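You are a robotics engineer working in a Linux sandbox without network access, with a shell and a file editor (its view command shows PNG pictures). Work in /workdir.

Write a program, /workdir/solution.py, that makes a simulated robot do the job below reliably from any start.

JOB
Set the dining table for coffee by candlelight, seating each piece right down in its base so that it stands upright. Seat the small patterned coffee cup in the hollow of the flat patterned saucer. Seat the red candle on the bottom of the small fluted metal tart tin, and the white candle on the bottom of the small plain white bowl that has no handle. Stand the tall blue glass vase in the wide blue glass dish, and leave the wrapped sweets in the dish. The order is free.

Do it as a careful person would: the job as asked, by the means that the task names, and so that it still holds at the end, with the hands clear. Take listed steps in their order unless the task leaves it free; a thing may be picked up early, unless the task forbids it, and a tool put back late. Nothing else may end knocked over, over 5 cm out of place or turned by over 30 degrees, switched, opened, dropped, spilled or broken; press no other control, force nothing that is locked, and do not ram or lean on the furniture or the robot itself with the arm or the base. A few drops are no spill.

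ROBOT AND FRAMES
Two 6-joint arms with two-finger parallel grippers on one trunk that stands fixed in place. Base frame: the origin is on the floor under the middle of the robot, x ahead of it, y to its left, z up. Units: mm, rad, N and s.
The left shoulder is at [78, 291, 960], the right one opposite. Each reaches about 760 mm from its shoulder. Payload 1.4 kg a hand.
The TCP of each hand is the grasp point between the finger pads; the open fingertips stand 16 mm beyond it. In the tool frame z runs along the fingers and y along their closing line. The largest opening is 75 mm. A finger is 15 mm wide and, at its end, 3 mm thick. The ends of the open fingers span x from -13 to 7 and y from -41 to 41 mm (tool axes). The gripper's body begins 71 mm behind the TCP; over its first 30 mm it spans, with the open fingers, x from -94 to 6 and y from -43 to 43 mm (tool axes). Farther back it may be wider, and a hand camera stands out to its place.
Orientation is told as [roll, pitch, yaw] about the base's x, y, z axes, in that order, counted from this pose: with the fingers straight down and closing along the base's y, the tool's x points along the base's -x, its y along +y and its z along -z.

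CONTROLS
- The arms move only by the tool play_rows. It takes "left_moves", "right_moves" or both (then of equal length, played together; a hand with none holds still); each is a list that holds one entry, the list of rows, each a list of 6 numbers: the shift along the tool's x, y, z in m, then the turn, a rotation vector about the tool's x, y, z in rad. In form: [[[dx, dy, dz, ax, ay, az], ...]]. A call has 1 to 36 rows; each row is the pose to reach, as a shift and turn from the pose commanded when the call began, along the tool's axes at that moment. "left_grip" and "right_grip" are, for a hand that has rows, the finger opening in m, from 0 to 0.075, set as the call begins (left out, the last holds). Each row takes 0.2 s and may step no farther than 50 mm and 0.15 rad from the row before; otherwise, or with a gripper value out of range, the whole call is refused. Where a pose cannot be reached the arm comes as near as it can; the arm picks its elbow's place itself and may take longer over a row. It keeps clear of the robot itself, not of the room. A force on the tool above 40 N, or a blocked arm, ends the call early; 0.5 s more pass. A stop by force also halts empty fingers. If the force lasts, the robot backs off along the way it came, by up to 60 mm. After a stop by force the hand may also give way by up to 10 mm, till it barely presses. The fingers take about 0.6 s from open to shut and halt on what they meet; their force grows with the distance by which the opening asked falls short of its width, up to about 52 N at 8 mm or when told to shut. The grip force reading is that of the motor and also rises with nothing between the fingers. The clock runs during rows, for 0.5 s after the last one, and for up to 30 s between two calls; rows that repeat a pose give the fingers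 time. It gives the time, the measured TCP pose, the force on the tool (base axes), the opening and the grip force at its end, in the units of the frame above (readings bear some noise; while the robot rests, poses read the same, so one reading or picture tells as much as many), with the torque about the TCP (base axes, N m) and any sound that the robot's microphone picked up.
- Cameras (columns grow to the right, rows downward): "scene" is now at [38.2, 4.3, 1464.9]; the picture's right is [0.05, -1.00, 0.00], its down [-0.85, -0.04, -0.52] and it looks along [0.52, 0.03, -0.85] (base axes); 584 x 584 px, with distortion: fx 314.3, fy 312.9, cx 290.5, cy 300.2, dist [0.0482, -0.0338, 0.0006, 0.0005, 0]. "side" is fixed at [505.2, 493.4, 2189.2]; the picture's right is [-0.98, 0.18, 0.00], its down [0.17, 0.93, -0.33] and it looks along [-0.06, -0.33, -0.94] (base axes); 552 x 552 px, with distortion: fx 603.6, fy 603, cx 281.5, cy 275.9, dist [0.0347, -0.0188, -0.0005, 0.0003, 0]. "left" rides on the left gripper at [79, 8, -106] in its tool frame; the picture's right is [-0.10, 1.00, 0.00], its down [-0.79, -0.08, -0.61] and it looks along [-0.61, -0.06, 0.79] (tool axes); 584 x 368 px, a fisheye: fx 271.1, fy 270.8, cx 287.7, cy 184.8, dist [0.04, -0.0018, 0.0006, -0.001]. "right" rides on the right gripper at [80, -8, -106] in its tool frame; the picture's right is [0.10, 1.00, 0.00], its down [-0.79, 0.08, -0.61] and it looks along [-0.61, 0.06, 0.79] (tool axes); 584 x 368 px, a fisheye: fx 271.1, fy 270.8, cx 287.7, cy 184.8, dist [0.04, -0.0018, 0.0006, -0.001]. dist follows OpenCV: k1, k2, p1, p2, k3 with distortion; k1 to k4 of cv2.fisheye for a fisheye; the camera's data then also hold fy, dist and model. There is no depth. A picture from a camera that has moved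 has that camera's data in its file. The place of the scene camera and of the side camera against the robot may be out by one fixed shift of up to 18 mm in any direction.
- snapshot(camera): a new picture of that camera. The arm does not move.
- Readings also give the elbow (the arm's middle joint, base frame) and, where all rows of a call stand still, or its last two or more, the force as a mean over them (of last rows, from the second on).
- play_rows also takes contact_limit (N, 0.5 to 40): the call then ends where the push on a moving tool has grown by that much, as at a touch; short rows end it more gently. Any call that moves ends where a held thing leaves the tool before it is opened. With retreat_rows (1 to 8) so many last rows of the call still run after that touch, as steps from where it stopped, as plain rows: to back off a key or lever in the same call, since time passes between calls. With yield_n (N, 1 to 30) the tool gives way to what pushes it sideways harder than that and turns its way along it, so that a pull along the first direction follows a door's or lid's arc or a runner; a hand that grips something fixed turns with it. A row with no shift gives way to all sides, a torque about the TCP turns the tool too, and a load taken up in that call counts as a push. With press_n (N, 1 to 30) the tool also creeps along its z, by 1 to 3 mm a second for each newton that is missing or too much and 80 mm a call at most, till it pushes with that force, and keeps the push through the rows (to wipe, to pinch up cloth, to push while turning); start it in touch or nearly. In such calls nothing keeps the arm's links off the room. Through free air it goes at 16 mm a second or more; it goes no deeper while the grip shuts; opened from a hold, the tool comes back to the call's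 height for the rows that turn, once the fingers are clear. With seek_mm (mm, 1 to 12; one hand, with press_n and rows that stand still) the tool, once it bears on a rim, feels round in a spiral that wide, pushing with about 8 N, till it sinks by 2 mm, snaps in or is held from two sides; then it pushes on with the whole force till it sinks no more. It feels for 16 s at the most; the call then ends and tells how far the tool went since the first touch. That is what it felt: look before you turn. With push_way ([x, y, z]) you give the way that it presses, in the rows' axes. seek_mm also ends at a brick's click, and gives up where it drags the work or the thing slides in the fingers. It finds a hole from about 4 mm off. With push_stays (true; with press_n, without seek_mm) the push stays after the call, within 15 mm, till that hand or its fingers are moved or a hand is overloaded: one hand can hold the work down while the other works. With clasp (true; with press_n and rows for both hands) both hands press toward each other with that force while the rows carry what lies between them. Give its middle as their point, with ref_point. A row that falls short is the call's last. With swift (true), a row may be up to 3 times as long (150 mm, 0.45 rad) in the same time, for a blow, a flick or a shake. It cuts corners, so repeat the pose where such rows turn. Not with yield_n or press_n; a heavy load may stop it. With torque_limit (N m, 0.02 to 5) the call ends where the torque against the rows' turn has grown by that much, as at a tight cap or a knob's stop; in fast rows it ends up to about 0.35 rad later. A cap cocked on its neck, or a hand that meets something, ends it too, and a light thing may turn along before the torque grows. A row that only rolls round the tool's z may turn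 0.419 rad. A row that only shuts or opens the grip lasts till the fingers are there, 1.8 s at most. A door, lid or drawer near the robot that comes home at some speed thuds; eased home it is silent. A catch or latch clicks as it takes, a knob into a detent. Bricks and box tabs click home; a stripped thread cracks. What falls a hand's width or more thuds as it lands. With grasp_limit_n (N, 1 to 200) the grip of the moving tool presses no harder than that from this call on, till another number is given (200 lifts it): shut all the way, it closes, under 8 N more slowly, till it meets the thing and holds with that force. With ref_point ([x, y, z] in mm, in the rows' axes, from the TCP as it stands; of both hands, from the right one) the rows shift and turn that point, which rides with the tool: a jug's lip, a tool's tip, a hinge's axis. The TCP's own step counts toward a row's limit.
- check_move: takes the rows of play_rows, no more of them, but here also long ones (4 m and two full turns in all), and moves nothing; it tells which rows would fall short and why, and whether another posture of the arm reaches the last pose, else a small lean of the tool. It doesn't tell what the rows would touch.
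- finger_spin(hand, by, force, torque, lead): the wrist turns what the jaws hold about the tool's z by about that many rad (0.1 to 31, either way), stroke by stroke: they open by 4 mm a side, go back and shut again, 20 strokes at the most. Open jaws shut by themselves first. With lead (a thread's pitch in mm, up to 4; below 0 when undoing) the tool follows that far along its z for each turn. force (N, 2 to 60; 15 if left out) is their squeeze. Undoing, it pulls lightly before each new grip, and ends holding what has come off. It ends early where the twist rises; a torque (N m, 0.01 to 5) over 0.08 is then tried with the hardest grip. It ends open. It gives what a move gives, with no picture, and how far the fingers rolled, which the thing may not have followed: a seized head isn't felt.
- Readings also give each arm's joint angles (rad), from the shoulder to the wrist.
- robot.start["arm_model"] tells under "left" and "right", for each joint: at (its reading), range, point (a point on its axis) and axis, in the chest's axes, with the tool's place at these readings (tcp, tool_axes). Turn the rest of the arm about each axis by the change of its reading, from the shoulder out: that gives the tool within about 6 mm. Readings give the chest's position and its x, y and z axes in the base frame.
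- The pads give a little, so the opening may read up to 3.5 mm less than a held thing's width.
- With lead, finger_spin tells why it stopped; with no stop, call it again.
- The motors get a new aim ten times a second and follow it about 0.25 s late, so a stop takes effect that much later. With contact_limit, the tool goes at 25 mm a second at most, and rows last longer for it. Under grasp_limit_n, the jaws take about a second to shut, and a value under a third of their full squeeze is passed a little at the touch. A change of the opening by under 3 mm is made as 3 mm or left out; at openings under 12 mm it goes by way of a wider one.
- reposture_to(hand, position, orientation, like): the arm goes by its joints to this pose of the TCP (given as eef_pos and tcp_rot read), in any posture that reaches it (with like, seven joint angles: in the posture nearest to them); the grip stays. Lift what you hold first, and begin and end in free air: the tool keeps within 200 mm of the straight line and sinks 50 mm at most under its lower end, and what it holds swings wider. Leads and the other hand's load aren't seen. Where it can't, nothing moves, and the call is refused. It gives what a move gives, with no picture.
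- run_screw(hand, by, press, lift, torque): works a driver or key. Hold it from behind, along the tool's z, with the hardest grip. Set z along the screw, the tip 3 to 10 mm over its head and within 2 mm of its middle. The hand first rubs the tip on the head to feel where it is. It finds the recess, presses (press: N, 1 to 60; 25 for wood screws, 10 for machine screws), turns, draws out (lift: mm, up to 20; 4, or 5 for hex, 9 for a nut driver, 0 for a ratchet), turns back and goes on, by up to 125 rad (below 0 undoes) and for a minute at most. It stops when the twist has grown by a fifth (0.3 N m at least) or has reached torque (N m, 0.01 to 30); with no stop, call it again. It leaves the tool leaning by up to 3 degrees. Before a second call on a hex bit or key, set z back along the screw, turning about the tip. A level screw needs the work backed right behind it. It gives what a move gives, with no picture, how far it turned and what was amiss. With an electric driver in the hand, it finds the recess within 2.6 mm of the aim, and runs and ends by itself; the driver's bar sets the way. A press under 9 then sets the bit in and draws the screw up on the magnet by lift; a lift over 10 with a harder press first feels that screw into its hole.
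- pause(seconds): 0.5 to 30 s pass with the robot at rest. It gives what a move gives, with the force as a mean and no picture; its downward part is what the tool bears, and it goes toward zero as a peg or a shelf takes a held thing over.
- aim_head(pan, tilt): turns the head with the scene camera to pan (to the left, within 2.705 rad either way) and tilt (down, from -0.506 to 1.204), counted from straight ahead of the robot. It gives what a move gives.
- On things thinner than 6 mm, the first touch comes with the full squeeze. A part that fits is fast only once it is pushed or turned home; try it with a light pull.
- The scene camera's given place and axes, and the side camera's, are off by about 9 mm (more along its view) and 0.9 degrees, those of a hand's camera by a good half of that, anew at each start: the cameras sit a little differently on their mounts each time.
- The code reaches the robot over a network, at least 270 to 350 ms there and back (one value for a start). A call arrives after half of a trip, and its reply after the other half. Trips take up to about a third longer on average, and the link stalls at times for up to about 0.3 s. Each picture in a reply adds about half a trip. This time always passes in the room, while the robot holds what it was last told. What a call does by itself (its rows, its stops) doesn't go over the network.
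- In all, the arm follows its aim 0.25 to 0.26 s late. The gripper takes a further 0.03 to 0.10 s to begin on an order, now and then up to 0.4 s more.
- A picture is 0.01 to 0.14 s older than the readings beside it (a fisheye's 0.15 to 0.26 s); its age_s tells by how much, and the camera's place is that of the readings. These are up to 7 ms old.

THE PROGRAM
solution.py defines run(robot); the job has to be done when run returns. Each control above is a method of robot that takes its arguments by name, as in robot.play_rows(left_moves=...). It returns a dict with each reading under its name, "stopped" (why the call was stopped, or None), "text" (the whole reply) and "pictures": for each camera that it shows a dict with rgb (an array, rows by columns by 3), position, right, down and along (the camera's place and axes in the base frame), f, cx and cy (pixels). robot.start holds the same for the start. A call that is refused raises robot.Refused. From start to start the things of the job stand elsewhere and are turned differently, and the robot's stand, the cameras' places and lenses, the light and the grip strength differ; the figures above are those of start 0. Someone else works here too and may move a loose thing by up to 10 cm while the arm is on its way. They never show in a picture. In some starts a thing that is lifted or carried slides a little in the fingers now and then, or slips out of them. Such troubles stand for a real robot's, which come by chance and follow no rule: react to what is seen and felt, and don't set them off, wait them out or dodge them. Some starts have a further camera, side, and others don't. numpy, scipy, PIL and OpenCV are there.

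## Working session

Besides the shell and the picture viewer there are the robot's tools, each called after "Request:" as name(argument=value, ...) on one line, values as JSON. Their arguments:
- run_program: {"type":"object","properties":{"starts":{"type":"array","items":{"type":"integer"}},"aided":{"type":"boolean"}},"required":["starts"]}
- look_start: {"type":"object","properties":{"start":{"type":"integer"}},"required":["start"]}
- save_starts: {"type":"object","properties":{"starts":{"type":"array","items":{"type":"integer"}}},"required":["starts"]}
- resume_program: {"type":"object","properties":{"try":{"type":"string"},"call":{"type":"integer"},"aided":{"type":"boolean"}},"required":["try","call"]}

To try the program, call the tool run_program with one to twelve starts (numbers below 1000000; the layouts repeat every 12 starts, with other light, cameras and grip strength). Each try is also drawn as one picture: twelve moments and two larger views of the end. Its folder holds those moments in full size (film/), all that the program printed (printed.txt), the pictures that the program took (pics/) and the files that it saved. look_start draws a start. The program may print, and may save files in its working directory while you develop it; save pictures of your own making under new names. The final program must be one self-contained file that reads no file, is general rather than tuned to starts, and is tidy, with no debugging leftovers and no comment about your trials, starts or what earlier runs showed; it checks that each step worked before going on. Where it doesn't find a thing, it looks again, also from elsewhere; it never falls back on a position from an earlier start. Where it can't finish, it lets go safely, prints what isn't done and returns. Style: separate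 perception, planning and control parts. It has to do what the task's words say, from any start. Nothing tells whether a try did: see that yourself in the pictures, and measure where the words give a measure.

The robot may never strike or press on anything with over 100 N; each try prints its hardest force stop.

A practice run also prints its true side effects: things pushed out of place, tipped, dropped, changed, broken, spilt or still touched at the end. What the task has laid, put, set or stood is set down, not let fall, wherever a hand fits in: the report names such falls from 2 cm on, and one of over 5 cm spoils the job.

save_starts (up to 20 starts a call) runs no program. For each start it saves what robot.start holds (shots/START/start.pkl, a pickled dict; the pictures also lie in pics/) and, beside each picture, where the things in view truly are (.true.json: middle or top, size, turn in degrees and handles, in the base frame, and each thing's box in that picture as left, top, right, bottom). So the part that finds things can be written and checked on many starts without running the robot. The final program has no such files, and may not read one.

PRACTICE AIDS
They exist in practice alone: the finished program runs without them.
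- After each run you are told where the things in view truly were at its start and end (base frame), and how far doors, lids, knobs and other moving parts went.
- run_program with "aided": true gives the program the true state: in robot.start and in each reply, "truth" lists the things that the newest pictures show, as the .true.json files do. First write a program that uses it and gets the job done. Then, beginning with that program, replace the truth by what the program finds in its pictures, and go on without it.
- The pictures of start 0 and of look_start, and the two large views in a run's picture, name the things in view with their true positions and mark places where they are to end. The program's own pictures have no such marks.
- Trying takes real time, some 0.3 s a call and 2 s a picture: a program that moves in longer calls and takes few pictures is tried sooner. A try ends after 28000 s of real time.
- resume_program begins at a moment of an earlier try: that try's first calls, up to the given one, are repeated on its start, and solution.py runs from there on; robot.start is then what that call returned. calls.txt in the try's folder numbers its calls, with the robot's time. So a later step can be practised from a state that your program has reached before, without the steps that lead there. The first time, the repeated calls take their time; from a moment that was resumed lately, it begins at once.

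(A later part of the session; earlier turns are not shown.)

```bash
cd /workdir; cat src/e_plan.py src/f_control.py
```

```text
# ======================================================================================
# Planning
# ======================================================================================

@dataclass(frozen=True)
class Grip:
    """How a piece is taken and let go. A stand-off is (up, back) from the grasp."""
    holds: tuple                # (slant of the fingers in degrees, height of the TCP on the piece), the handiest first
    width: float
    weight: float
    force: float
    release: float              # the opening that lets go
    stand_offs: tuple           # where the hand stops to look on its way in; it leaves the same way
    berth: float                # how wide of other things it is carried
    aim: float                  # how well the piece is centred before it goes down
    tolerance: float            # how far off centre it may end


FROM_ABOVE, FROM_THE_SIDE = ((80, 35), (42, 8)), ((25, 190), (20, 120), (10, 60))
CANDLE_GRIP = Grip(tuple((slant, 34) for slant in (22, 14, 6, 30, 36, 42, 46, 50, 53)) + ((56, 36), (59, 38), (62, 40)),
                   width=40, weight=0.6, force=25, release=51, stand_offs=FROM_ABOVE, berth=11, aim=1.4, tolerance=5)
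GRIPS = {
    "vase": Grip(((80, 158), (73, 158), (85, 163), (90, 168), (95, 172)),
                 width=42, weight=6, force=45, release=WIDE_OPEN, stand_offs=FROM_THE_SIDE, berth=22, aim=4,
                 tolerance=18),
    "red candle": CANDLE_GRIP,
    "white candle": CANDLE_GRIP,
    "cup": Grip(tuple((slant, 39) for slant in (22, 14, 6, 30, 38, 45, 52, 58)),
                width=55, weight=0.9, force=22, release=WIDE_OPEN, stand_offs=FROM_ABOVE, berth=12, aim=1.7,
                tolerance=7),
}
SIDE_YAWS = np.radians([0, 10, -10, 20, -20, 30, -30, 42, -42, 55, -55, 70, -70])
MAP_BELOW = 150                 # a distance map begins this far below the thing's foot


@lru_cache
def distance_map(name):
    """The signed distance from a thing over height and radius, in steps of 1 mm."""
    shape = SHAPES[name]
    z, r = np.mgrid[-MAP_BELOW:400, 0:330]
    outside = np.interp(z, *np.array(shape.profile).T)
    solid = (z >= 0) & (z <= shape.height) & (r <= outside)
    if shape.seat is not None:
        solid &= (z <= shape.seat) | (r > outside - 3)
    if shape is CANDLE:
        solid |= (z >= 0) & (z <= shape.height + 9) & (r <= 1)
    return ndimage.distance_transform_edt(~solid) - ndimage.distance_transform_edt(solid)


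def distance_to(name, pose, points):
    local, table = (points - pose.foot) @ pose.frame, distance_map(name)
    rows = np.clip(local[..., 2] + MAP_BELOW + 0.5, 0, table.shape[0] - 1).astype(int)
    return table[rows, np.minimum(np.hypot(local[..., 0], local[..., 1]) + 0.5, table.shape[1] - 1).astype(int)]


def surface_points(name, pose):
    ring = heading(np.arange(16) * np.pi / 8)
    return np.vstack([ring * r + z * UP for z, r in SHAPES[name].profile]) @ pose.frame.T + pose.foot


def grasp_at(slant, height):
    """A piece's pose in tool axes when it is held at that height with that slant."""
    axis = UP @ tool_frame(0, np.radians(slant))
    return Pose(-height * axis, axis)


def tool_for(grasp, target, yaw, stand_off=(0, 0)):
    """TCP and tool axes that bring a piece, held as grasp says, to the target; yaw may be an array."""
    across = unit(np.array([0, 1, 0]) - grasp.axis[1] * grasp.axis)
    level = np.array([np.cross(across, grasp.axis), across, grasp.axis])
    frame = target.frame @ turn(np.multiply.outer(yaw, UP)) @ level
    return stood_off(target.foot - frame @ grasp.foot, frame, stand_off), frame


def stood_off(tcp, frame, stand_off):
    up, back = stand_off
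    return tcp + up * UP - back * unit(np.cross(frame[..., 1], UP))


def lift_over(name, base=None):
    """The stand-off at which a piece waits over its place: above the rim, if its base is a narrow one."""
    narrow = base and SHAPES[base].radius < SHAPES[name].radius + 50
    return GRIPS[name].berth + (SHAPES[base].height - SHAPES[base].seat + 2 if narrow else 6), 0


def straight(start, end, spacing=10):
    """Poses along the straight way between two tool poses."""
    twist = turn_of(end[1] @ start[1].T)
    length = max(np.linalg.norm(end[0] - start[0]), 250 * np.linalg.norm(twist))
    share = np.linspace(0, 1, 2 + int(length / spacing))[:, None]
    return start[0] + share * (end[0] - start[0]), turn(share * twist) @ start[1]


def joint_margin(chain, q):
    """How far the joints are from their stops, and the elbow from being stretched."""
    return np.minimum(q - chain.limits[:, 0] - [0, 0, 0.1, 0, 0, 0], chain.limits[:, 1] - q).min(-1)


@dataclass
class Plan:
    """Which hand takes a piece how, and where it puts it: in its base, or at a spot on the way there."""
    name: str
    side: str
    grasp: Pose
    yaw: float
    spot: Pose = None


class Planner:
    """Finds grasps, places and routes that are in reach and clear of the things."""

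    def __init__(self, lookout, arms):
        self.lookout, self.survey, self.arms = lookout, lookout.survey, arms

    def room(self, arm, q, opening, things, held=None):
        """For each posture, how far each part of the arm and of what it holds is from the table and the things."""
        tcp, frame, joints = arm.true.pose(q)
        centres, radii = arm_spheres(arm.side, opening, tcp, frame, joints)
        if held:
            points = surface_points(held.name, held.pose)
            centres = np.concatenate([centres, points @ np.swapaxes(frame, -1, -2) + tcp[..., None, :]], -2)
            radii = np.r_[radii, np.zeros(len(points))]
        room = centres[..., 2] - TABLE
        for name, pose in things.items():
            room = np.minimum(room, distance_to(name, pose, centres))
        cup, handle = self.survey.marks.get("cup"), self.lookout.handle
        if handle is not None and "cup" in things and gap(things["cup"].foot, cup.pose.foot) < 1:
            for swing in (-0.15, 0.15):
                for height in (24, 38):
                    ball = cup.pose.at(height) + 40 * heading(handle + swing)
                    room = np.minimum(room, np.linalg.norm(centres - ball, axis=-1) - 10)
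        return room - radii

    def best_yaw(self, arm, name, grasp, target, opening, lift, least_room=1.5):
        """The cost and the yaw of the best way to have a piece at the target; the cost is inf if there is none."""
        yaw = azimuth(target.foot - arm.chain.pivot) + SIDE_YAWS
        poses = [tool_for(grasp, target, yaw, off) for off in (lift, (0, 0), *GRIPS[name].stand_offs)]
        q, met = arm.true.reading_for(*(np.array(part) for part in zip(*poses)))
        margin = np.where(met, joint_margin(arm.chain, q), -1).min(0)
        usable = margin > 0.03
        if not usable.any():
            return np.inf, 0.0
        room = self.room(arm, q[1:, usable], opening, {**self.survey.things, name: target}).min(0)
        cost = (np.square(SIDE_YAWS[usable]) + 2 * np.exp(-margin[usable] / 0.12) + 0.5 * np.exp(-room / 6).sum(-1)
                + np.where(room.min(-1) > least_room, 0, np.inf))
        return cost.min(), yaw[usable][cost.argmin()]

    def _costs(self, name, target, opening, lift):
        """best_yaw for each hand and hold."""
        return {(side, hold): self.best_yaw(arm, name, grasp_at(*hold), target, opening, lift)
                for side, arm in self.arms.items() for hold in GRIPS[name].holds}

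    def yaw_to_put(self, arm, target, base):
        """The yaw with which to set the held piece down, where the fingers may just graze its base; or None."""
        name = arm.held.name
        cost, yaw = self.best_yaw(arm, name, arm.held.pose, target, GRIPS[name].release, lift_over(name, base), -3)
        return yaw if cost < np.inf else None

    def plan(self, name):
        """How to get a piece to its base, or nearer to it; None if there is no way."""
        grip, base, things = GRIPS[name], BASE_OF[name], self.survey.things
        picks = self._costs(name, things[name], WIDE_OPEN, lift_over(name))
        seats = self._costs(name, seat_in(base, things[base]), grip.release, lift_over(name, base))

        def cheapest(first, second):
            return min((first[way][0] + second[way][0] + 0.15 * grip.holds.index(way[1]), way) for way in first)

        (cost, way), spot = cheapest(picks, seats), None
        if cost == np.inf and min(picks.values())[0] < np.inf and min(seats.values())[0] < np.inf:
            for rank, place in enumerate(self.free_spots(name, np.array([500, 0]), 16)):
                stops = self._costs(name, place, WIDE_OPEN, lift_over(name))
                (there, first_way), (onward, _) = cheapest(picks, stops), cheapest(stops, seats)
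                if there + onward + 0.1 * rank < cost:
                    cost, way, spot = there + onward + 0.1 * rank, first_way, place
        return Plan(name, way[0], grasp_at(*way[1]), picks[way][1], spot) if cost < np.inf else None

    def free_spots(self, name, near, count):
        """Places on bare cloth among the things where a piece could stand, the nearest to near first."""
        shape, things = SHAPES[name], self.survey.things
        table = cv2.convexHull(np.vstack([mark.pose.foot + SHAPES[mark.name].profile[0][1] * heading(np.arange(12) / 2)
                                          for mark in self.survey.all_marks()])[:, :2].astype(np.float32))
        body = surface_points(name, Pose(np.zeros(3)))
        spots = []
        for foot in sorted((np.array([x, y, TABLE]) for x in range(380, 800, 20) for y in range(-600, 601, 20)),
                           key=lambda foot: gap(foot, near)):
            if (cv2.pointPolygonTest(table, (foot[0], foot[1]), True) > shape.profile[0][1] - 10
                    and all(gap(foot, spot.foot) > 30 for spot in spots)
                    and all(distance_to(other, pose, body + foot).min() > 14
                            and gap(foot, pose.foot) > SHAPES[other].radius + 10
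                            for other, pose in things.items() if other != name)
                    and self.lookout.is_bare(foot, shape.radius)):
                spots.append(Pose(foot))
                if len(spots) == count:
                    break
        return spots

    def path(self, arm, start, end, seed):
        """The postures along a straight way, and whether the arm can take them all."""
        q, met = arm.true.reading_for(*straight(start, end), seed)
        return q, met.all() and joint_margin(arm.chain, q[1:]).min() > -0.05

    def route(self, arm, goal):
        """The shortest clear path to a tool pose, rising and drawing back at either end as need be."""
        start, things = arm.pose, self.survey.things
        opening = arm.width

        def tightest(q):
            return self.room(arm, q, opening, things, arm.held).min()

        def exits(pose, seed):
            found = []
            for up, back in product((0, 25, 55, 100, 170, 250), (0, 60, 130, 220)):
                via = stood_off(*pose, (up, back)), pose[1]
                q, possible = self.path(arm, pose, via, seed)
                if possible or up == back == 0:
                    found.append((via, q, tightest(q), np.hypot(up, back)))
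            return found

        end, _ = arm.true.reading_for(*goal)
        wanted = min(GRIPS[arm.held.name].berth if arm.held else 22, tightest(arm.q) - 2, tightest(end) - 2)
        pairs = sorted(product(exits(start, arm.q), exits(goal, end)),
                       key=lambda pair: pair[0][3] + pair[1][3] + np.linalg.norm(pair[0][0][0] - pair[1][0][0]))
        best, best_room = None, -np.inf
        for (first, out, out_room, _), (last, back, back_room, _) in pairs:
            if min(out_room, back_room) > best_room:
                between, possible = self.path(arm, first, last, (out[-1] + back[-1]) / 2)
                room = min(out_room, back_room, tightest(between)) if possible else -np.inf
                if room > best_room:
                    best, best_room = np.vstack([arm.q, out[1:], between[1:], back[-2::-1]]), room
                if room >= wanted:
                    break
        if best_room < min(wanted, 3):
            raise Trouble(f"the {arm.side} hand has no clear route")
        return best


# ======================================================================================
# Control
# ======================================================================================

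DEAD_BAND = np.array([4, 13, 13, 11, 5, 4]) / 1000      # how far each joint trails its command, at a guess
GIVE = np.array([8.3, 8.3, 8.5, 63, 63, 63]) / 1e6      # how far each joint yields, for each N mm that it bears
DRAG = 1.4 / 1e6                                        # and how much its dead band grows with that
HEAVY = 3.0                                             # N
MOST_ROWS = 36
FREE, LADEN, CAREFUL, GENTLE = 28, 18, 9, 3             # paces, in mm a row


class Friction:
    """Learns how each joint trails its command: by a steady lag, and by a further one against the motion.

    The robot never tells its commanded pose, so the error of the one reckoned here is learnt along with them.
    """

    def __init__(self, chain):
        self.chain, self.weight = chain, 0.0
        self.steady, self.opposing = np.zeros(6), DEAD_BAND.copy()
        self._doubt = np.diag(np.square(np.r_[0.7 * DEAD_BAND, DEAD_BAND / 3, [2] * 3, [0.006] * 3]))

    def carrying(self, weight):
        """A copy of this model for as long as the hand bears that weight."""
        model = deepcopy(self)
        model.weight = weight
        model.unsettle(steady=0.15 + 0.1 * weight, opposing=0.03 * weight)
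        return model

    def torques(self, q):
        tcp, _, points, axes = self.chain.forward(q)
        return (np.cross(tcp - points, -self.weight * UP) * axes).sum(-1)

    def lag(self, q, directions):
        torques = self.torques(q)
        return self.steady - GIVE * torques + directions * (self.opposing + DRAG * np.abs(torques))

    def unsettle(self, steady=0.0, opposing=0.0, command=0.0):
        """Allow for a change: in the lags by these shares of the dead band, in the commanded pose by so many mm."""
        self._doubt += np.diag(np.square(np.r_[steady * DEAD_BAND, opposing * DEAD_BAND,
                                               [command] * 3, [command / 300] * 3]))

    def learn(self, q, directions, command, command_rates):
        """Take in where a command has left the joints; returns the shift and turn that the command is off by."""
        moved = directions != 0
        terms = np.hstack([np.eye(6), np.diag(directions), -command_rates])[moved]
        gain = self._doubt @ terms.T @ np.linalg.inv(terms @ self._doubt @ terms.T + 0.001 ** 2 * np.eye(len(terms)))
        step = gain @ (command - q - self.lag(q, directions))[moved]
        self._doubt -= gain @ terms @ self._doubt
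        self.steady = np.clip(self.steady + step[:6], -0.05, 0.05)
        self.opposing = np.clip(self.opposing + step[6:12], 0.1 * DEAD_BAND, 3 * DEAD_BAND)
        return step[12:]


class Arm:
    """One arm with its hand. Postures are joint angles as read; poses are true ones."""

    def __init__(self, robot, side):
        start = robot.start
        self.robot, self.side = robot, side
        self.chain = Chain(start["arm_model"][side], start["chest position"], start["chest axes"])
        self.true = TrueArm(side, self.chain)
        self.friction = self._unladen = Friction(self.chain)
        self.held = None
        self._read(start)
        self._command = self.q

    @property
    def pose(self):
        return self.true.pose(self.q)[:2]

    @property
    def held_pose(self):
        return self.held.pose.carried(*self.pose)

    def read_pose(self, tcp, frame):
        self.q, _ = self.chain.inverse(tcp, frame, self.q)

    def _read(self, reply):
        self.q = np.array(reply[f"{self.side}_joint angles"])[self.chain.joints]
        frame = Rotation.from_euler("xyz", reply[f"{self.side}_tcp_rot"]).as_matrix() @ FINGERS_DOWN
        self.read_pose(reply[f"{self.side}_eef_pos"], frame)
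        self.width = reply[f"{self.side}_width"]

    def _play(self, commands, opening=None, **options):
        """Send commanded postures as rows; tells whether all were in reach, and raises Trouble at a stop."""
        tcp, frame, _, _ = self.chain.forward(np.vstack([self._command, commands]))
        rows = np.c_[(tcp[1:] - tcp[0]) @ frame[0] / 1000, turn_of(frame[0].T @ frame[1:])]
        options[f"{self.side}_moves"] = [rows.tolist()]
        if opening is not None:
            options[f"{self.side}_grip"] = opening / 1000
        try:
            reply = self.robot.play_rows(**options)
        except self.robot.Refused as refusal:
            raise Trouble(f"the {self.side} arm refused to move: {refusal}") from refusal
        self._read(reply)
        self._command = commands[-1]
        lost = self.held is not None and self.width < GRIPS[self.held.name].width - 12
        if lost:
            self.held, self.friction = None, self._unladen
        whole = not reply["stopped"] and not any("out of reach" in key for key in reply)
        if not whole:
            self._command = self._resting(self.q)
            for model in {self.friction, self._unladen}:
                model.unsettle(command=8)
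        if lost:
            raise Trouble("it has slipped out of the fingers")
        if reply["stopped"]:
            raise Trouble(f"the {self.side} arm stopped: {reply['stopped']}")
        return whole

    def _resting(self, q):
        """The command that just keeps the joints from sinking under what the hand bears."""
        return q + self.friction.lag(q, 0.7 * np.clip(self.friction.torques(q) / 800, -1, 1))

    def _distances(self, path):
        """The length of each step of a path, with turns counted as lengths."""
        tcp, frame, _, _ = self.chain.forward(path)
        turns = np.linalg.norm(turn_of(np.swapaxes(frame[:-1], 1, 2) @ frame[1:]), axis=1)
        return np.maximum(np.linalg.norm(np.diff(tcp, axis=0), axis=1), 320 * turns)

    def _ramp(self, start, end, longest):
        return list(np.linspace(start, end, 2 + int(self._distances(np.array([start, end]))[0] / longest))[1:])

    def follow(self, path, pace, touching=False):
        """Take the joints along a path, easing in and out; touching: it may end against something."""
        steps = np.maximum(self._distances(path), 220 * np.abs(np.diff(path, axis=0)).max(1)) + 1e-6
        along = np.r_[0, np.cumsum(steps)]
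        count, heavy = int(along[-1] / pace) + 3, self.friction.weight > HEAVY
        at, directions, commands = self.q, np.zeros(6), [self._command]
        speeds = np.minimum(np.minimum(np.arange(count), np.arange(count)[::-1]) + 1, 3)
        stations = np.cumsum(speeds) / speeds.sum() * along[-1]
        for q in np.array([np.interp(stations, along, angles) for angles in path.T]).T:
            moving = np.abs(q - at) > 0.0006
            directions = np.where(moving, np.sign(q - at), directions)
            at = np.where(moving, q, at)
            command = np.where(directions != 0, at + self.friction.lag(at, directions), commands[-1])
            if heavy:
                command = np.where(directions != 0, command, self._resting(at))
            commands += self._ramp(commands[-1], command, 28 if heavy else 44)
        farthest = commands[-1]
        lifting = directions * self.friction.torques(at) < -400
        if heavy and lifting.any():
            # A call that ends with the tool far below its command counts as blocked, so let friction bear its share.
            commands += [farthest] * 2 + self._ramp(farthest, np.where(lifting, self._resting(at), farthest), 44)
        if len(commands) > MOST_ROWS + 1:
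            half = int(np.clip(np.searchsorted(along, along[-1] / 2), 1, len(path) - 2))
            self.follow(path[:half + 1], pace)
            return self.follow(np.vstack([self.q, path[half + 1:]]), pace, touching)
        whole = self._play(np.array(commands[1:]))
        self.friction.unsettle(steady=0.03 + along[-1] / 900, opposing=0.02 + along[-1] / 1500)
        if whole and not touching:
            self._learn(directions, farthest)

    def _learn(self, directions, farthest):
        tcp, frame, points, axes = self.chain.forward(self._command)
        centre = self.chain.tcp
        rates = np.linalg.inv(np.c_[np.cross(axes, centre - points), axes].T)
        error = self.friction.learn(self.q, directions, farthest, rates)
        twist = turn(error[3:])
        self._command, _ = self.chain.inverse(centre + error[:3] + twist @ (tcp - centre), twist @ frame, self._command)

    def reach(self, goal, pace=CAREFUL, within=np.inf, touching=False):
        """Go straight to a tool pose, and on until the TCP is within so many mm of it (twice that in height)."""
        for _ in range(3):
            path, met = self.true.reading_for(*straight(self.pose, goal), self.q)
            if np.linalg.norm(self.true.pose(path[-1])[0] - goal[0]) > 8 and not met[-1]:
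                raise Trouble(f"the {self.side} hand cannot reach there")
            self.follow(np.vstack([self.q, path[1:]]), pace, touching)
            if np.linalg.norm((self.pose[0] - goal[0]) * [1, 1, 0.5]) <= within:
                break

    def shut(self, force):
        self._play(np.array([self._command] * 8), 0, grasp_limit_n=force)

    def take_up(self, held):
        """From now on the hand bears this piece."""
        self.held, self.friction = held, self._unladen.carrying(GRIPS[held.name].weight)

    def let_go(self, opening):
        """Hand the piece's weight over to what it stands on, stop pushing, and open the fingers."""
        self.friction = self._unladen
        self.friction.unsettle(steady=0.3, opposing=0.1)
        self._play(np.array(self._ramp(self._command, self._resting(self.q), 12)))
        self.open(opening)

    def open(self, opening):
        self.held, self.friction = None, self._unladen
        self._play(np.array([self._command] * 3), opening)
```

```bash
cd /workdir; cat src/g_job.py src/z_dev.py; cat dev/build.sh; cat dev/replay.py; cat dev/lib.py
```

```text
# ======================================================================================
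# The job
# ======================================================================================

MOST_ATTEMPTS = 5               # for each piece
SETBACKS = (Trouble, ValueError, cv2.error)
HOVER = 10                      # how high above its place a piece is centred


def park_pose(side):
    return np.array([240.0, 480 * SIDES[side], 1030]), tool_frame(0.7 * SIDES[side], 0.2)


def viewpoints(side):
    """Poses from which a hand's camera overlooks its half of the table."""
    sign = SIDES[side]
    return [(np.array([x, y * sign, z], float), tool_frame(yaw * sign, slant))
            for x, y, z, yaw, slant in ((390, 300, 1000, 0, 0.3), (420, 160, 1030, -0.3, 0.45),
                                        (400, 460, 1020, 0.1, 0.4))]


class Job:
    def __init__(self, robot):
        self.arms = {side: Arm(robot, side) for side in SIDES}
        self.lookout = Lookout(robot, self.arms)
        self.survey = self.lookout.survey
        self.planner = Planner(self.lookout, self.arms)
        self.ways_out = {}          # for a hand that is at a piece, the stand-offs by which it leaves

    def run(self):
        self.lookout.aim_head(*HEAD_AHEAD)
        attempts = dict.fromkeys(BASE_OF, 0)
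        self.attempt("survey", self.take_stock)
        while todo := [name for name in BASE_OF if not self.is_seated(name) and attempts[name] < MOST_ATTEMPTS]:
            name = min(todo, key=lambda piece: attempts[piece] // 2)
            attempts[name] += 1
            self.attempt(name, self.carry, name)
            for arm in self.arms.values():
                self.attempt(f"{arm.side} hand", self.come_free, arm)
            self.attempt("survey", self.take_stock)
        for name, base in BASE_OF.items():
            print(f"The {name} is {'' if self.is_seated(name) else 'NOT '}seated in the {base}.")

    @staticmethod
    def attempt(subject, step, *arguments):
        """Take a step and tell whether it worked."""
        try:
            step(*arguments)
        except SETBACKS as setback:
            print(f"{subject}: {setback}")
            return False
        return True

    def is_seated(self, name):
        marks, base = self.survey.marks, BASE_OF[name]
        if name not in marks or base not in marks or not marks[name].confirmed or marks[name].misses:
            return False
        piece, seat = marks[name].pose, seat_in(base, marks[base].pose)
        return (gap(piece.foot, seat.foot) < GRIPS[name].tolerance and piece.lean < 0.09
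                and piece.foot[2] - seat.foot[2] < GRIPS[name].tolerance * 0.7)

    # ---- looking around ----

    def take_stock(self):
        """Draw both hands back and look over the table."""
        for arm in self.arms.values():
            self.park(arm)
        covered = {base for name, base in BASE_OF.items() if self.is_seated(name)}
        self.lookout.look("scene", *(name for name in SHAPES if name not in covered))

    def calibrate(self, arm):
        for viewpoint in viewpoints(arm.side):
            if not self.lookout.calibrated(arm.side):
                self.travel(arm, viewpoint)
                self.lookout.look(arm.side)

    def look_for(self, names):
        """Look from more and more places until all these things are found."""
        def missing():
            return [name for name in names if name not in self.survey.marks]

        for pan in (0.35, -0.35):
            if missing():
                self.lookout.aim_head(pan, HEAD_AHEAD[1])
                self.lookout.look("scene", *missing())
                self.lookout.aim_head(*HEAD_AHEAD)
        for arm in self.arms.values():
            for viewpoint in viewpoints(arm.side):
                if missing():
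                    self.travel(arm, viewpoint)
                    self.lookout.look(arm.side, *missing())
                    self.park(arm)
        if missing():
            raise Trouble(f"not to be seen: {', '.join(missing())}")

    # ---- moving about ----

    def travel(self, arm, goal):
        arm.follow(self.planner.route(arm, goal), LADEN if arm.held else FREE)

    def park(self, arm):
        goal = park_pose(arm.side)
        if np.linalg.norm(arm.pose[0] - goal[0]) > 40:
            self.travel(arm, goal)

    def back_off(self, arm, *wanted):
        """Draw an open hand away from the piece that it is at, looking at it on the way."""
        tcp, frame = arm.pose
        for stand_off in self.ways_out.pop(arm.side, ()):
            arm.reach((stood_off(tcp, frame, stand_off), frame))
            if wanted:
                self.lookout.look(arm.side, *wanted)

    def come_free(self, arm):
        """Whatever has happened, set down what the hand still holds and get it clear."""
        if arm.held:
            for spot in self.planner.free_spots(arm.held.name, arm.held_pose.foot, 6):
                if arm.held and self.planner.yaw_to_put(arm, spot, None) is not None:
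                    self.attempt(arm.held.name, self.put, arm, spot)
        if arm.held:
            tcp, frame = arm.pose
            self.touch_down(arm, (tcp + (TABLE - arm.held_pose.foot[2]) * UP, frame))
            arm.let_go(WIDE_OPEN)
        if arm.side in self.ways_out:
            arm.open(WIDE_OPEN)
            self.back_off(arm)
        if arm.width < WIDE_OPEN - 3:
            arm.open(WIDE_OPEN)

    # ---- carrying a piece ----

    def plan(self, name):
        self.look_for([name, BASE_OF[name]])
        plan = self.planner.plan(name)
        if plan is None:
            raise Trouble("no hand can take it to its base")
        return plan

    def carry(self, name):
        plan = self.plan(name)
        while not self.lookout.calibrated(plan.side):
            arm = self.arms[plan.side]
            self.calibrate(arm)
            if not self.lookout.calibrated(arm.side):
                raise Trouble(f"the {arm.side} hand's camera makes out too little")
            plan = self.plan(name)
            if plan.side != arm.side:
                self.park(arm)
        arm = self.arms[plan.side]
        if self.pick(arm, plan):
            self.put(arm, plan.spot)

    def pick(self, arm, plan):
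        """Take a piece and lift it, unless a closer look shows it to be seated already."""
        name, grip = plan.name, GRIPS[plan.name]
        planned = self.survey.things[name]

        def goal(stand_off):
            return tool_for(plan.grasp, Pose(self.survey.things[name].foot), plan.yaw, stand_off)

        def check():
            if name not in self.lookout.look(arm.side, name):
                raise Trouble("it is no longer where it was")
            if gap(self.survey.things[name].foot, planned.foot) > 20:
                raise Trouble("it has been moved")

        self.travel(arm, goal(grip.stand_offs[0]))
        check()
        if self.is_seated(name):
            return False
        for stand_off in grip.stand_offs[1:]:
            arm.reach(goal(stand_off), LADEN, within=5)
            check()
        self.ways_out[arm.side] = grip.stand_offs[::-1][:2]
        for _ in range(3):
            arm.reach(goal((0, 0)), within=2.5)
            check()
            if np.linalg.norm(arm.pose[0] - goal((0, 0))[0]) < 5:
                break
        else:
            raise Trouble("the hand does not get round it")
        arm.shut(grip.force)
        if not -5 < arm.width - grip.width < 5:
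            raise Trouble(f"the fingers shut to {arm.width:.0f} mm")
        pose = self.survey.marks.pop(name).pose.within(*arm.pose)
        off_centre = pose.at(-plan.grasp.foot @ plan.grasp.axis)[1]
        arm.take_up(Held(name, Pose(pose.foot - [0, off_centre, 0], pose.axis)))
        self.look_at_held(arm)
        tcp, frame = arm.pose
        arm.reach((tcp + (grip.berth + 10) * UP, frame), within=5)
        self.look_at_held(arm)
        return True

    def look_at_held(self, arm, *wanted):
        """Look at the piece in the hand; the scene camera helps where the hand's own shows too little."""
        seen = self.lookout.look(arm.side, *wanted)
        if not seen >= {arm.held.name, *wanted}:
            seen |= self.lookout.look("scene", *wanted)
        for base in set(wanted) - seen:
            raise Trouble(f"the {base} is not to be seen")

    @staticmethod
    def touch_down(arm, pose):
        """Lower the hand to a pose and beyond, until what it holds comes to rest."""
        tcp, frame = pose
        for depth in (6, 12, 20):
            arm.reach((tcp - depth * UP, frame), GENTLE, touching=True)
            if arm.pose[0][2] > tcp[2] - depth + 2.5:
                return

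    def put(self, arm, spot):
        """Set the held piece down in its base, or else at the spot, and draw back."""
        held, grip = arm.held, GRIPS[arm.held.name]
        base = None if spot else BASE_OF[held.name]
        wanted = [base] if base else []

        def target():
            return spot or seat_in(base, self.survey.things[base])

        yaw, resting = None, False
        for step in range(12):
            pose, leeway = arm.held_pose, 1 + step / 6
            off, above = gap(pose.foot, target().foot), pose.foot[2] - target().foot[2]
            if resting and off < 0.5 * grip.tolerance * leeway and above < 0.5 * grip.tolerance * leeway:
                break
            resting = False
            if yaw is None or off > 10 + 2 * grip.aim or pose.lean > 0.15:
                yaw = self.planner.yaw_to_put(arm, target(), base)
                if yaw is None:
                    raise Trouble("its place is out of reach")
                self.travel(arm, tool_for(held.pose, target(), yaw, lift_over(held.name, base)))
            elif off > grip.aim * leeway or above > 1.8 * HOVER or pose.lean > 0.06 * leeway:
                arm.reach(tool_for(held.pose, target(), yaw, (HOVER, 0)), within=grip.aim)
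            else:
                self.touch_down(arm, tool_for(held.pose, target(), yaw))
                resting = True
            self.look_at_held(arm, *wanted)
        else:
            raise Trouble("it does not settle in its place")
        arm.let_go(grip.release)
        if base:
            self.survey.place(base, self.survey.things[base], NUDGED)
        self.survey.place(held.name, Pose(np.r_[pose.foot[:2], target().foot[2]]), SET_DOWN if base else NUDGED)
        self.back_off(arm, held.name)


def run(robot):
    Job(robot).run()


# ---- dev only ----
import pickle, time, traceback
class Rec:
    def __init__(s, robot):
        s.r = robot; s.start = robot.start; s.Refused = robot.Refused; s.log = [('start', {}, robot.start, '')]; s.t0 = time.time()
    def __getattr__(s, name):
        def call(**k):
            tag = '>'.join(f.name for f in traceback.extract_stack()[:-1] if f.name not in ('run', '<module>', '_play', 'main'))[-70:]
            if time.time() - s.t0 > REAL_LIMIT: raise SystemExit('dev time limit')
            r = getattr(s.r, name)(**k)
            r['_real'] = time.time() - s.t0
            if 'pictures' in r: r['pictures'].pop('side', None)
            s.log.append((name, k, r, tag))
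            return r
        return call
REAL_LIMIT = 3000
_attempt = Job.attempt
def _traced(subject, step, *a):
    def go():
        try: step(*a)
        except Trouble: print('[%d]' % len(REC.log), end=' '); raise
        except Exception: traceback.print_exc(); raise
    return _attempt(subject, go)
Job.attempt = staticmethod(_traced)
_run = run
def run(robot):
    global REC
    REC = rec = Rec(robot); t = time.process_time()
    try:
        DEV(rec)
    except SystemExit as e:
        print(e)
    finally:
        print('calls', len(rec.log), 'cpu %.0f real %.0f' % (time.process_time() - t, time.time() - rec.t0))
        pickle.dump(rec.log, open('log.pkl', 'wb'))
DEV = _run
#!/bin/bash
# build.sh [dev|final] [extra file]
cd /workdir
if [ "$1" = final ]; then cat src/[a-y]_*.py > solution.py; else cat src/[a-z]_*.py $2 > solution.py; fi
python3 -c "import ast;ast.parse(open('solution.py').read())" && wc -l solution.py
"""replay.py run [first last]: runs the job against the recorded replies, with a trace"""
from lib import *
import sol,time
class End(BaseException): pass
class Replay:
    class Refused(Exception): pass
    def __init__(s,L): s.L=L; s.start=L[0][2]; s.i=0; s.stop=len(L)-1
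    def __getattr__(s,name):
        def call(**k):
            if s.i>=s.stop: raise End('end')
            n,kk,r,t=s.L[s.i+1]
            if n!=name or k.get('camera')!=kk.get('camera'): raise End(f'diverged at {s.i+1}: {name} vs {n} {t}')
            s.i+=1; return r
        return call
def brief(th):
    o=[]
    for x in th or []:
        if 'centre' in x and 'sweet' not in x['name'] and 'book' not in x['name']: o.append((x['name'],tuple(x['centre']),x.get('tilt')))
    return o
def trace(d,first=0,last=None,pics=()):
    L=load(d); R=Replay(L); R.stop=min(last or 1e9,R.stop); job=Job(R); lk=spy(job); look=lk.look; ims=[];lab=[]; old={}
    def tlook(cam,*w):
        seen=look(cam,*w); i=R.i
        ch=[]
        for n,c,t in brief(L[i][2].get('truth')):
            key=n+('L' if n=='votive candle' and c[1]>60 else '')
            if key in old and old[key]!=(c,t): ch.append('%s %s t%s'%(key[-7:],[int(v) for v in c],t))
            old[key]=(c,t)
        if i>=first:
            s='%d look %s %s'%(i,cam[0],''.join(sorted(n[0] if n!='dish' else 'D' for n in seen)))
            for n in w[:2] if len(w)<4 else ():
                if n in lk.survey.marks: p=lk.survey.things[n]; s+=' %s%s%s'%(n[:4],p.foot,' l%.1f'%np.degrees(p.lean) if p.lean>.01 else '')
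            for a in job.arms.values():
                if a.held: p=a.held.pose.carried(*a.pose); s+=' held%s l%.1f in%s%s'%(p.foot,np.degrees(p.lean),a.held.pose.foot,' %.2f'%a.held._usual_score)
            print(s,'| TRUE' if ch else '',*ch)
        if i in pics: ims.append(overlay(lk.pic,lk._others(lk.pic,None))); lab.append(str(i))
        return seen
    lk.look=tlook
    for a in job.arms.values():
        def wrap(a):
            f=a.follow
            def follow(path,pace,touching=False):
                g=a.true.pose(path[-1])[0]
                try: f(path,pace,touching)
                finally:
                    r=L[R.i][2]
                    if R.i>=first: print('%d %s %s to%s err%s w%.1f F%s'%(R.i,a.side[0],'T' if touching else '',g.round(),a.pose[0]-g,a.width,np.round(r.get(a.side+'_contact_force',0))))
            a.follow=follow
        wrap(a)
    try: job.run()
    except End as e: print(e)
    if ims: mont(ims,3,'../view/a.png',lab)
    return job
if __name__=='__main__':
    a=sys.argv; trace(a[1],*map(int,a[2:4]),pics=[int(v) for v in a[4:]])
import glob,pickle,json,sys,os
_src=''.join(open(f).read() for f in sorted(glob.glob('/workdir/src/[a-y]_*.py')))
open('/workdir/dev/sol.py','w').write(_src)
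from sol import *
from mont import load,mont
np.set_printoptions(precision=1,suppress=True,linewidth=200)
NAMES={'tart tin':'tin','coffee cup':'cup','coffee saucer':'saucer','grounds cup':'bowl','blue glass dish':'dish','blue dish':'dish','blue glass vase':'vase'}
def parse_truth(things,o=None):
    o={} if o is None else o
    for x in things:
        nm=NAMES.get(x['name'])
        c=np.array(x.get('centre',x.get('top')),float)
        if x['name']=='votive candle': nm='red candle' if c[1]>60 else 'white candle'
        if nm is None: continue
        if nm=='cup': a=np.radians(x['yaw']); c[:2]-=10*np.array([np.cos(a),np.sin(a)]); o['_handle']=a
        o[nm]=np.r_[c[:2],x['foot_top_z'][0] if 'foot_top_z' in x else TABLE]
    return o
def shot_truth(s):
    o={}
    for f in glob.glob(f'/workdir/shots/{s}/pics/*.true.json'): parse_truth(json.load(open(f))['things'],o)
    return o
def overlay(pic,poses,scale=1,col=(0,255,0)):
    im=cv2.resize(np.clip(pic.image,0,255).astype(np.uint8),None,fx=scale,fy=scale,interpolation=cv2.INTER_CUBIC)
    b=cv2.resize(pic.blocked,None,fx=scale,fy=scale,interpolation=cv2.INTER_NEAREST); im[(b-cv2.erode(b,np.ones((3,3),np.uint8)))>0]=(255,0,255)
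    for n,p in poses.items():
        for x,y in np.round((Outline(pic,n,p,{k:v for k,v in poses.items() if k!=n}).pixels+.5)*scale-.5).astype(int): im[y:y+1+(scale>1),x:x+1+(scale>1)]=col
    return im
def log_truth(L,upto=None):
    o={}
    for n,k,r,t in L[:upto]: parse_truth(r.get('truth') or [],o)
    return o
class Feed:
    def __init__(s,L): s.start=L[0][2]; s.next=None
    def snapshot(s,camera): return s.next
    def aim_head(s,**k): pass
def feed(L):
    """yields (i,job,camera) at each snapshot, with the arms' readings set"""
    f=Feed(L); job=Job(f)
    for i,(n,k,r,t) in enumerate(L):
        if 'left_eef_pos' in r:
            for a in job.arms.values(): a._read(r)
        if n=='snapshot': f.next=r; yield i,job,k['camera']
def spy(job):
    """keeps the last picture"""
    lk=job.lookout
    if not hasattr(lk,'_spied'):
        lk._spied=True; orig=lk._block_arms
        def b(p,c): lk.pic=p; orig(p,c)
        lk._block_arms=b
    return lk
def align(th,T):
    ns=[n for n in th if n in T]; A=np.array([th[n].foot[:2] for n in ns]); B=np.array([T[n][:2] for n in ns])
    if len(ns)<2: return {}
    ok=np.ones(len(ns),bool)
    for _ in range(3):
        a,b=A[ok].mean(0),B[ok].mean(0); u,_,v=np.linalg.svd((A[ok]-a).T@(B[ok]-b)); R=u@np.diag([1,np.linalg.det(u@v)])@v
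        e=np.linalg.norm((A-a)@R+b-B,axis=1); ok=e<=max(25,np.median(e))
    return dict(zip(ns,e))
def dataset(path='/workdir/dev/set.pkl'):
    for x in pickle.load(open(path,'rb')):
        p=Picture(x['data']); p.eye,p.frame,p.blocked=x['eye'],x['frame'],x['blocked']
        yield x,p,{n:Pose(f) for n,f in x['things'].items()}
```

```bash
cd /workdir/dev; cat mont.py; ls ../runs; python3 replay.py 009_start4 0 45 2>&1 | cut -c1-220
```

```text
import sys,pickle,numpy as np,cv2
def load(d): return pickle.load(open(f'/workdir/runs/{d}/log.pkl','rb'))
def mont(ims,cols,path,labels=None,scale=1):
    h=max(i.shape[0] for i in ims); w=max(i.shape[1] for i in ims)
    rows=-(-len(ims)//cols); W=np.zeros((rows*h,cols*w,3),np.uint8)
    for k,i in enumerate(ims):
        i=np.ascontiguousarray(i).copy()
        if i.ndim==2: i=np.dstack([i]*3)
        if labels: cv2.putText(i,labels[k],(4,14),0,.45,(0,255,0),1)
        W[k//cols*h:k//cols*h+i.shape[0],k%cols*w:k%cols*w+i.shape[1]]=i
    if scale!=1: W=cv2.resize(W,None,fx=scale,fy=scale,interpolation=cv2.INTER_AREA if scale<1 else cv2.INTER_CUBIC)
    cv2.imwrite(path,W[...,::-1])
002_start0
002_start4
003_start3
004_start12
004_start13
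004_start14
004_start15
004_start16
004_start17
004_start18
004_start19
004_start20
004_start21
004_start22
004_start23
005_start0
005_start1
006_start1
007_start1
008_start1
009_start0
009_start1
009_start3
009_start4
2 l  to[ 240.  480. 1030.] err[ 0.2  1.7 -0.3] w74.9 F[-1. -3. -2.]
3 r  to[ 240. -480. 1030.] err[0.1 1.2 0.8] w74.9 F[ 1.  1. -2.]
4 look s Dbcrstvw 
5 l  to[ 390.  300. 1000.] err[ 2.9 -0.5 -1.3] w74.9 F[-4.  2. -2.]
6 look l Dbcrstv 
7 l  to[ 463.  450. 1004.] err[-2.4  1.4 -2.4] w74.9 F[-1. -0.  2.]
8 look l v vase[638.6 515.6 816. ] 
9 l  to[526. 474. 999.] err[-0.6 -2.2 -1.6] w74.9 F[-7. -2.  2.]
10 look l v vase[640.3 516.  816. ] 
11 l  to[584. 495. 989.] err[1.6 2.2 4.9] w74.9 F[-8. -2.  0.]
12 look l v vase[640.9 515.2 816. ] 
13 l  to[641. 515. 979.] err[-0.5 -0.3  2. ] w74.9 F[-5. -2.  0.]
14 look l v vase[640.5 515.7 816. ] 
15 l  to[640. 516. 979.] err[-0.  -0.1  0.3] w74.9 F[-4. -1. -1.]
16 look l v vase[640.6 515.8 816. ] 
18 look l v held[645.3 515.7 816.2] l1.8 in[162.8  -2.5  18.3] 0.42 
19 l  to[ 641.  516. 1012.] err[ 0.4 -2.1 -3.3] w43.2 F[-3.  0. -5.]
20 look l v held[654.  517.4 847.6] l6.1 in[159.1  -2.6  28.6] 0.33 | TRUE ss vase [636, 511, 958] t1
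21 l  to[ 739.  120. 1012.] err[ 0.6 -0.8 -3.9] w43.2 F[-3.  0. -3.]
22 look l v dish[735.4 121.9 815.9] held[733.3 120.5 844.7] l4.2 in[161.3  -3.5  26.2] 0.32 | TRUE ss vase [730, 116, 956] t7
23 look s Dbcstvw dish[735.8 122.1 815.9] held[734.1 124.9 845.4] l4.2 in[160.9   0.8  25.5] 0.32 
24 l  to[731. 119. 995.] err[ 0.   0.7 -3.8] w43.2 F[ 6. -1. -2.]
25 look l v dish[735.8 122.1 815.9] held[716.7 126.1 826.1] l3.0 in[165.9  -1.7   7.9] 0.36 | TRUE ss vase [723, 119, 939] t4
26 look s Dbcsvw dish[736.1 122.2 815.9] held[736.2 128.  831.2] l5.0 in[158.5   5.3  25.3] 0.36 
27 l  to[745. 117. 992.] err[ 0.1 -0.8  1.9] w43.2 F[-5.  2. -3.]
28 look l v dish[736.1 122.2 815.9] held[713.8 122.5 828.6] l8.4 in[167.5  -0.9   4.5] 0.45 | TRUE ss vase [733, 111, 941] t8
29 look s Dbcsvw dish[736.3 122.3 815.9] held[715.  116.7 827.6] l8.1 in[168.   -6.2   7.2] 0.45 
30 l  to[ 743.  119. 1018.] err[-1.1  0.6 -5.8] w43.2 F[ 6. -2. -3.]
31 look l v dish[736.3 122.3 815.9] held[731.2 130.5 844.7] l2.2 in[168.   -1.    3.9] 0.37 | TRUE ss vase [736, 117, 959] t4
32 look s Dbcstw dish[736.5 122.4 815.9] held[731.2 130.6 844.7] l2.2 in[168.   -1.    3.9] 0.37 
33 l  to[ 744.  117. 1000.] err[ 1.3 -1.   3.8] w43.2 F[-1.  0. -4.]
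34 look l v dish[736.5 122.4 815.9] held[742.2 118.  835. ] l1.6 in[167.6  -3.7   8.4] 0.36 | TRUE ss vase [741, 114, 951] t2
35 look s Dbcsvw dish[736.6 122.4 815.9] held[742.  123.1 838.5] l2.2 in[164.4   1.2   6.6] 0.36 
36 l T to[740. 121. 980.] err[ 1.3 -1.4  8.9] w43.2 F[ 2. -2. -1.]
37 look l v dish[736.6 122.4 815.9] held[741.9 118.  823.6] l3.3 in[166.3  -1.6   5.7] 0.35 | TRUE ss vase [737, 113, 939] t3
38 look s Dbcsvw dish[736.7 122.5 815.9] held[746.7 117.8 825.3] l5.0 in[164.5  -0.5  10.4] 0.35 
41 l  to[683. 134. 998.] err[ 2.1 -0.5  2.5] w74.9 F[ 7. -3. -1.]
42 look l v vase[749.3 117.  822.2] l0.7 | TRUE ss vase [742, 112, 937] t0
43 l  to[ 625.  150. 1008.] err[-1.9  0.1  1.8] w74.9 F[ 5. -1. -1.]
44 look l  vase[749.3 117.  822.3] l0.8 
45 l  to[ 240.  480. 1030.] err[ 2.9 -2.8  0.5] w74.9 F[-2. -2. -4.]
end
```

```bash
cd /workdir/dev; python3 replay.py 009_start4 100 45 14 18 20 22 25 28 23 26 29 >/dev/null 2>&1; python3 -c "
import cv2; a=cv2.imread('../view/a.png'); print(a.shape)"
```

```text
(1752, 1752, 3)
```

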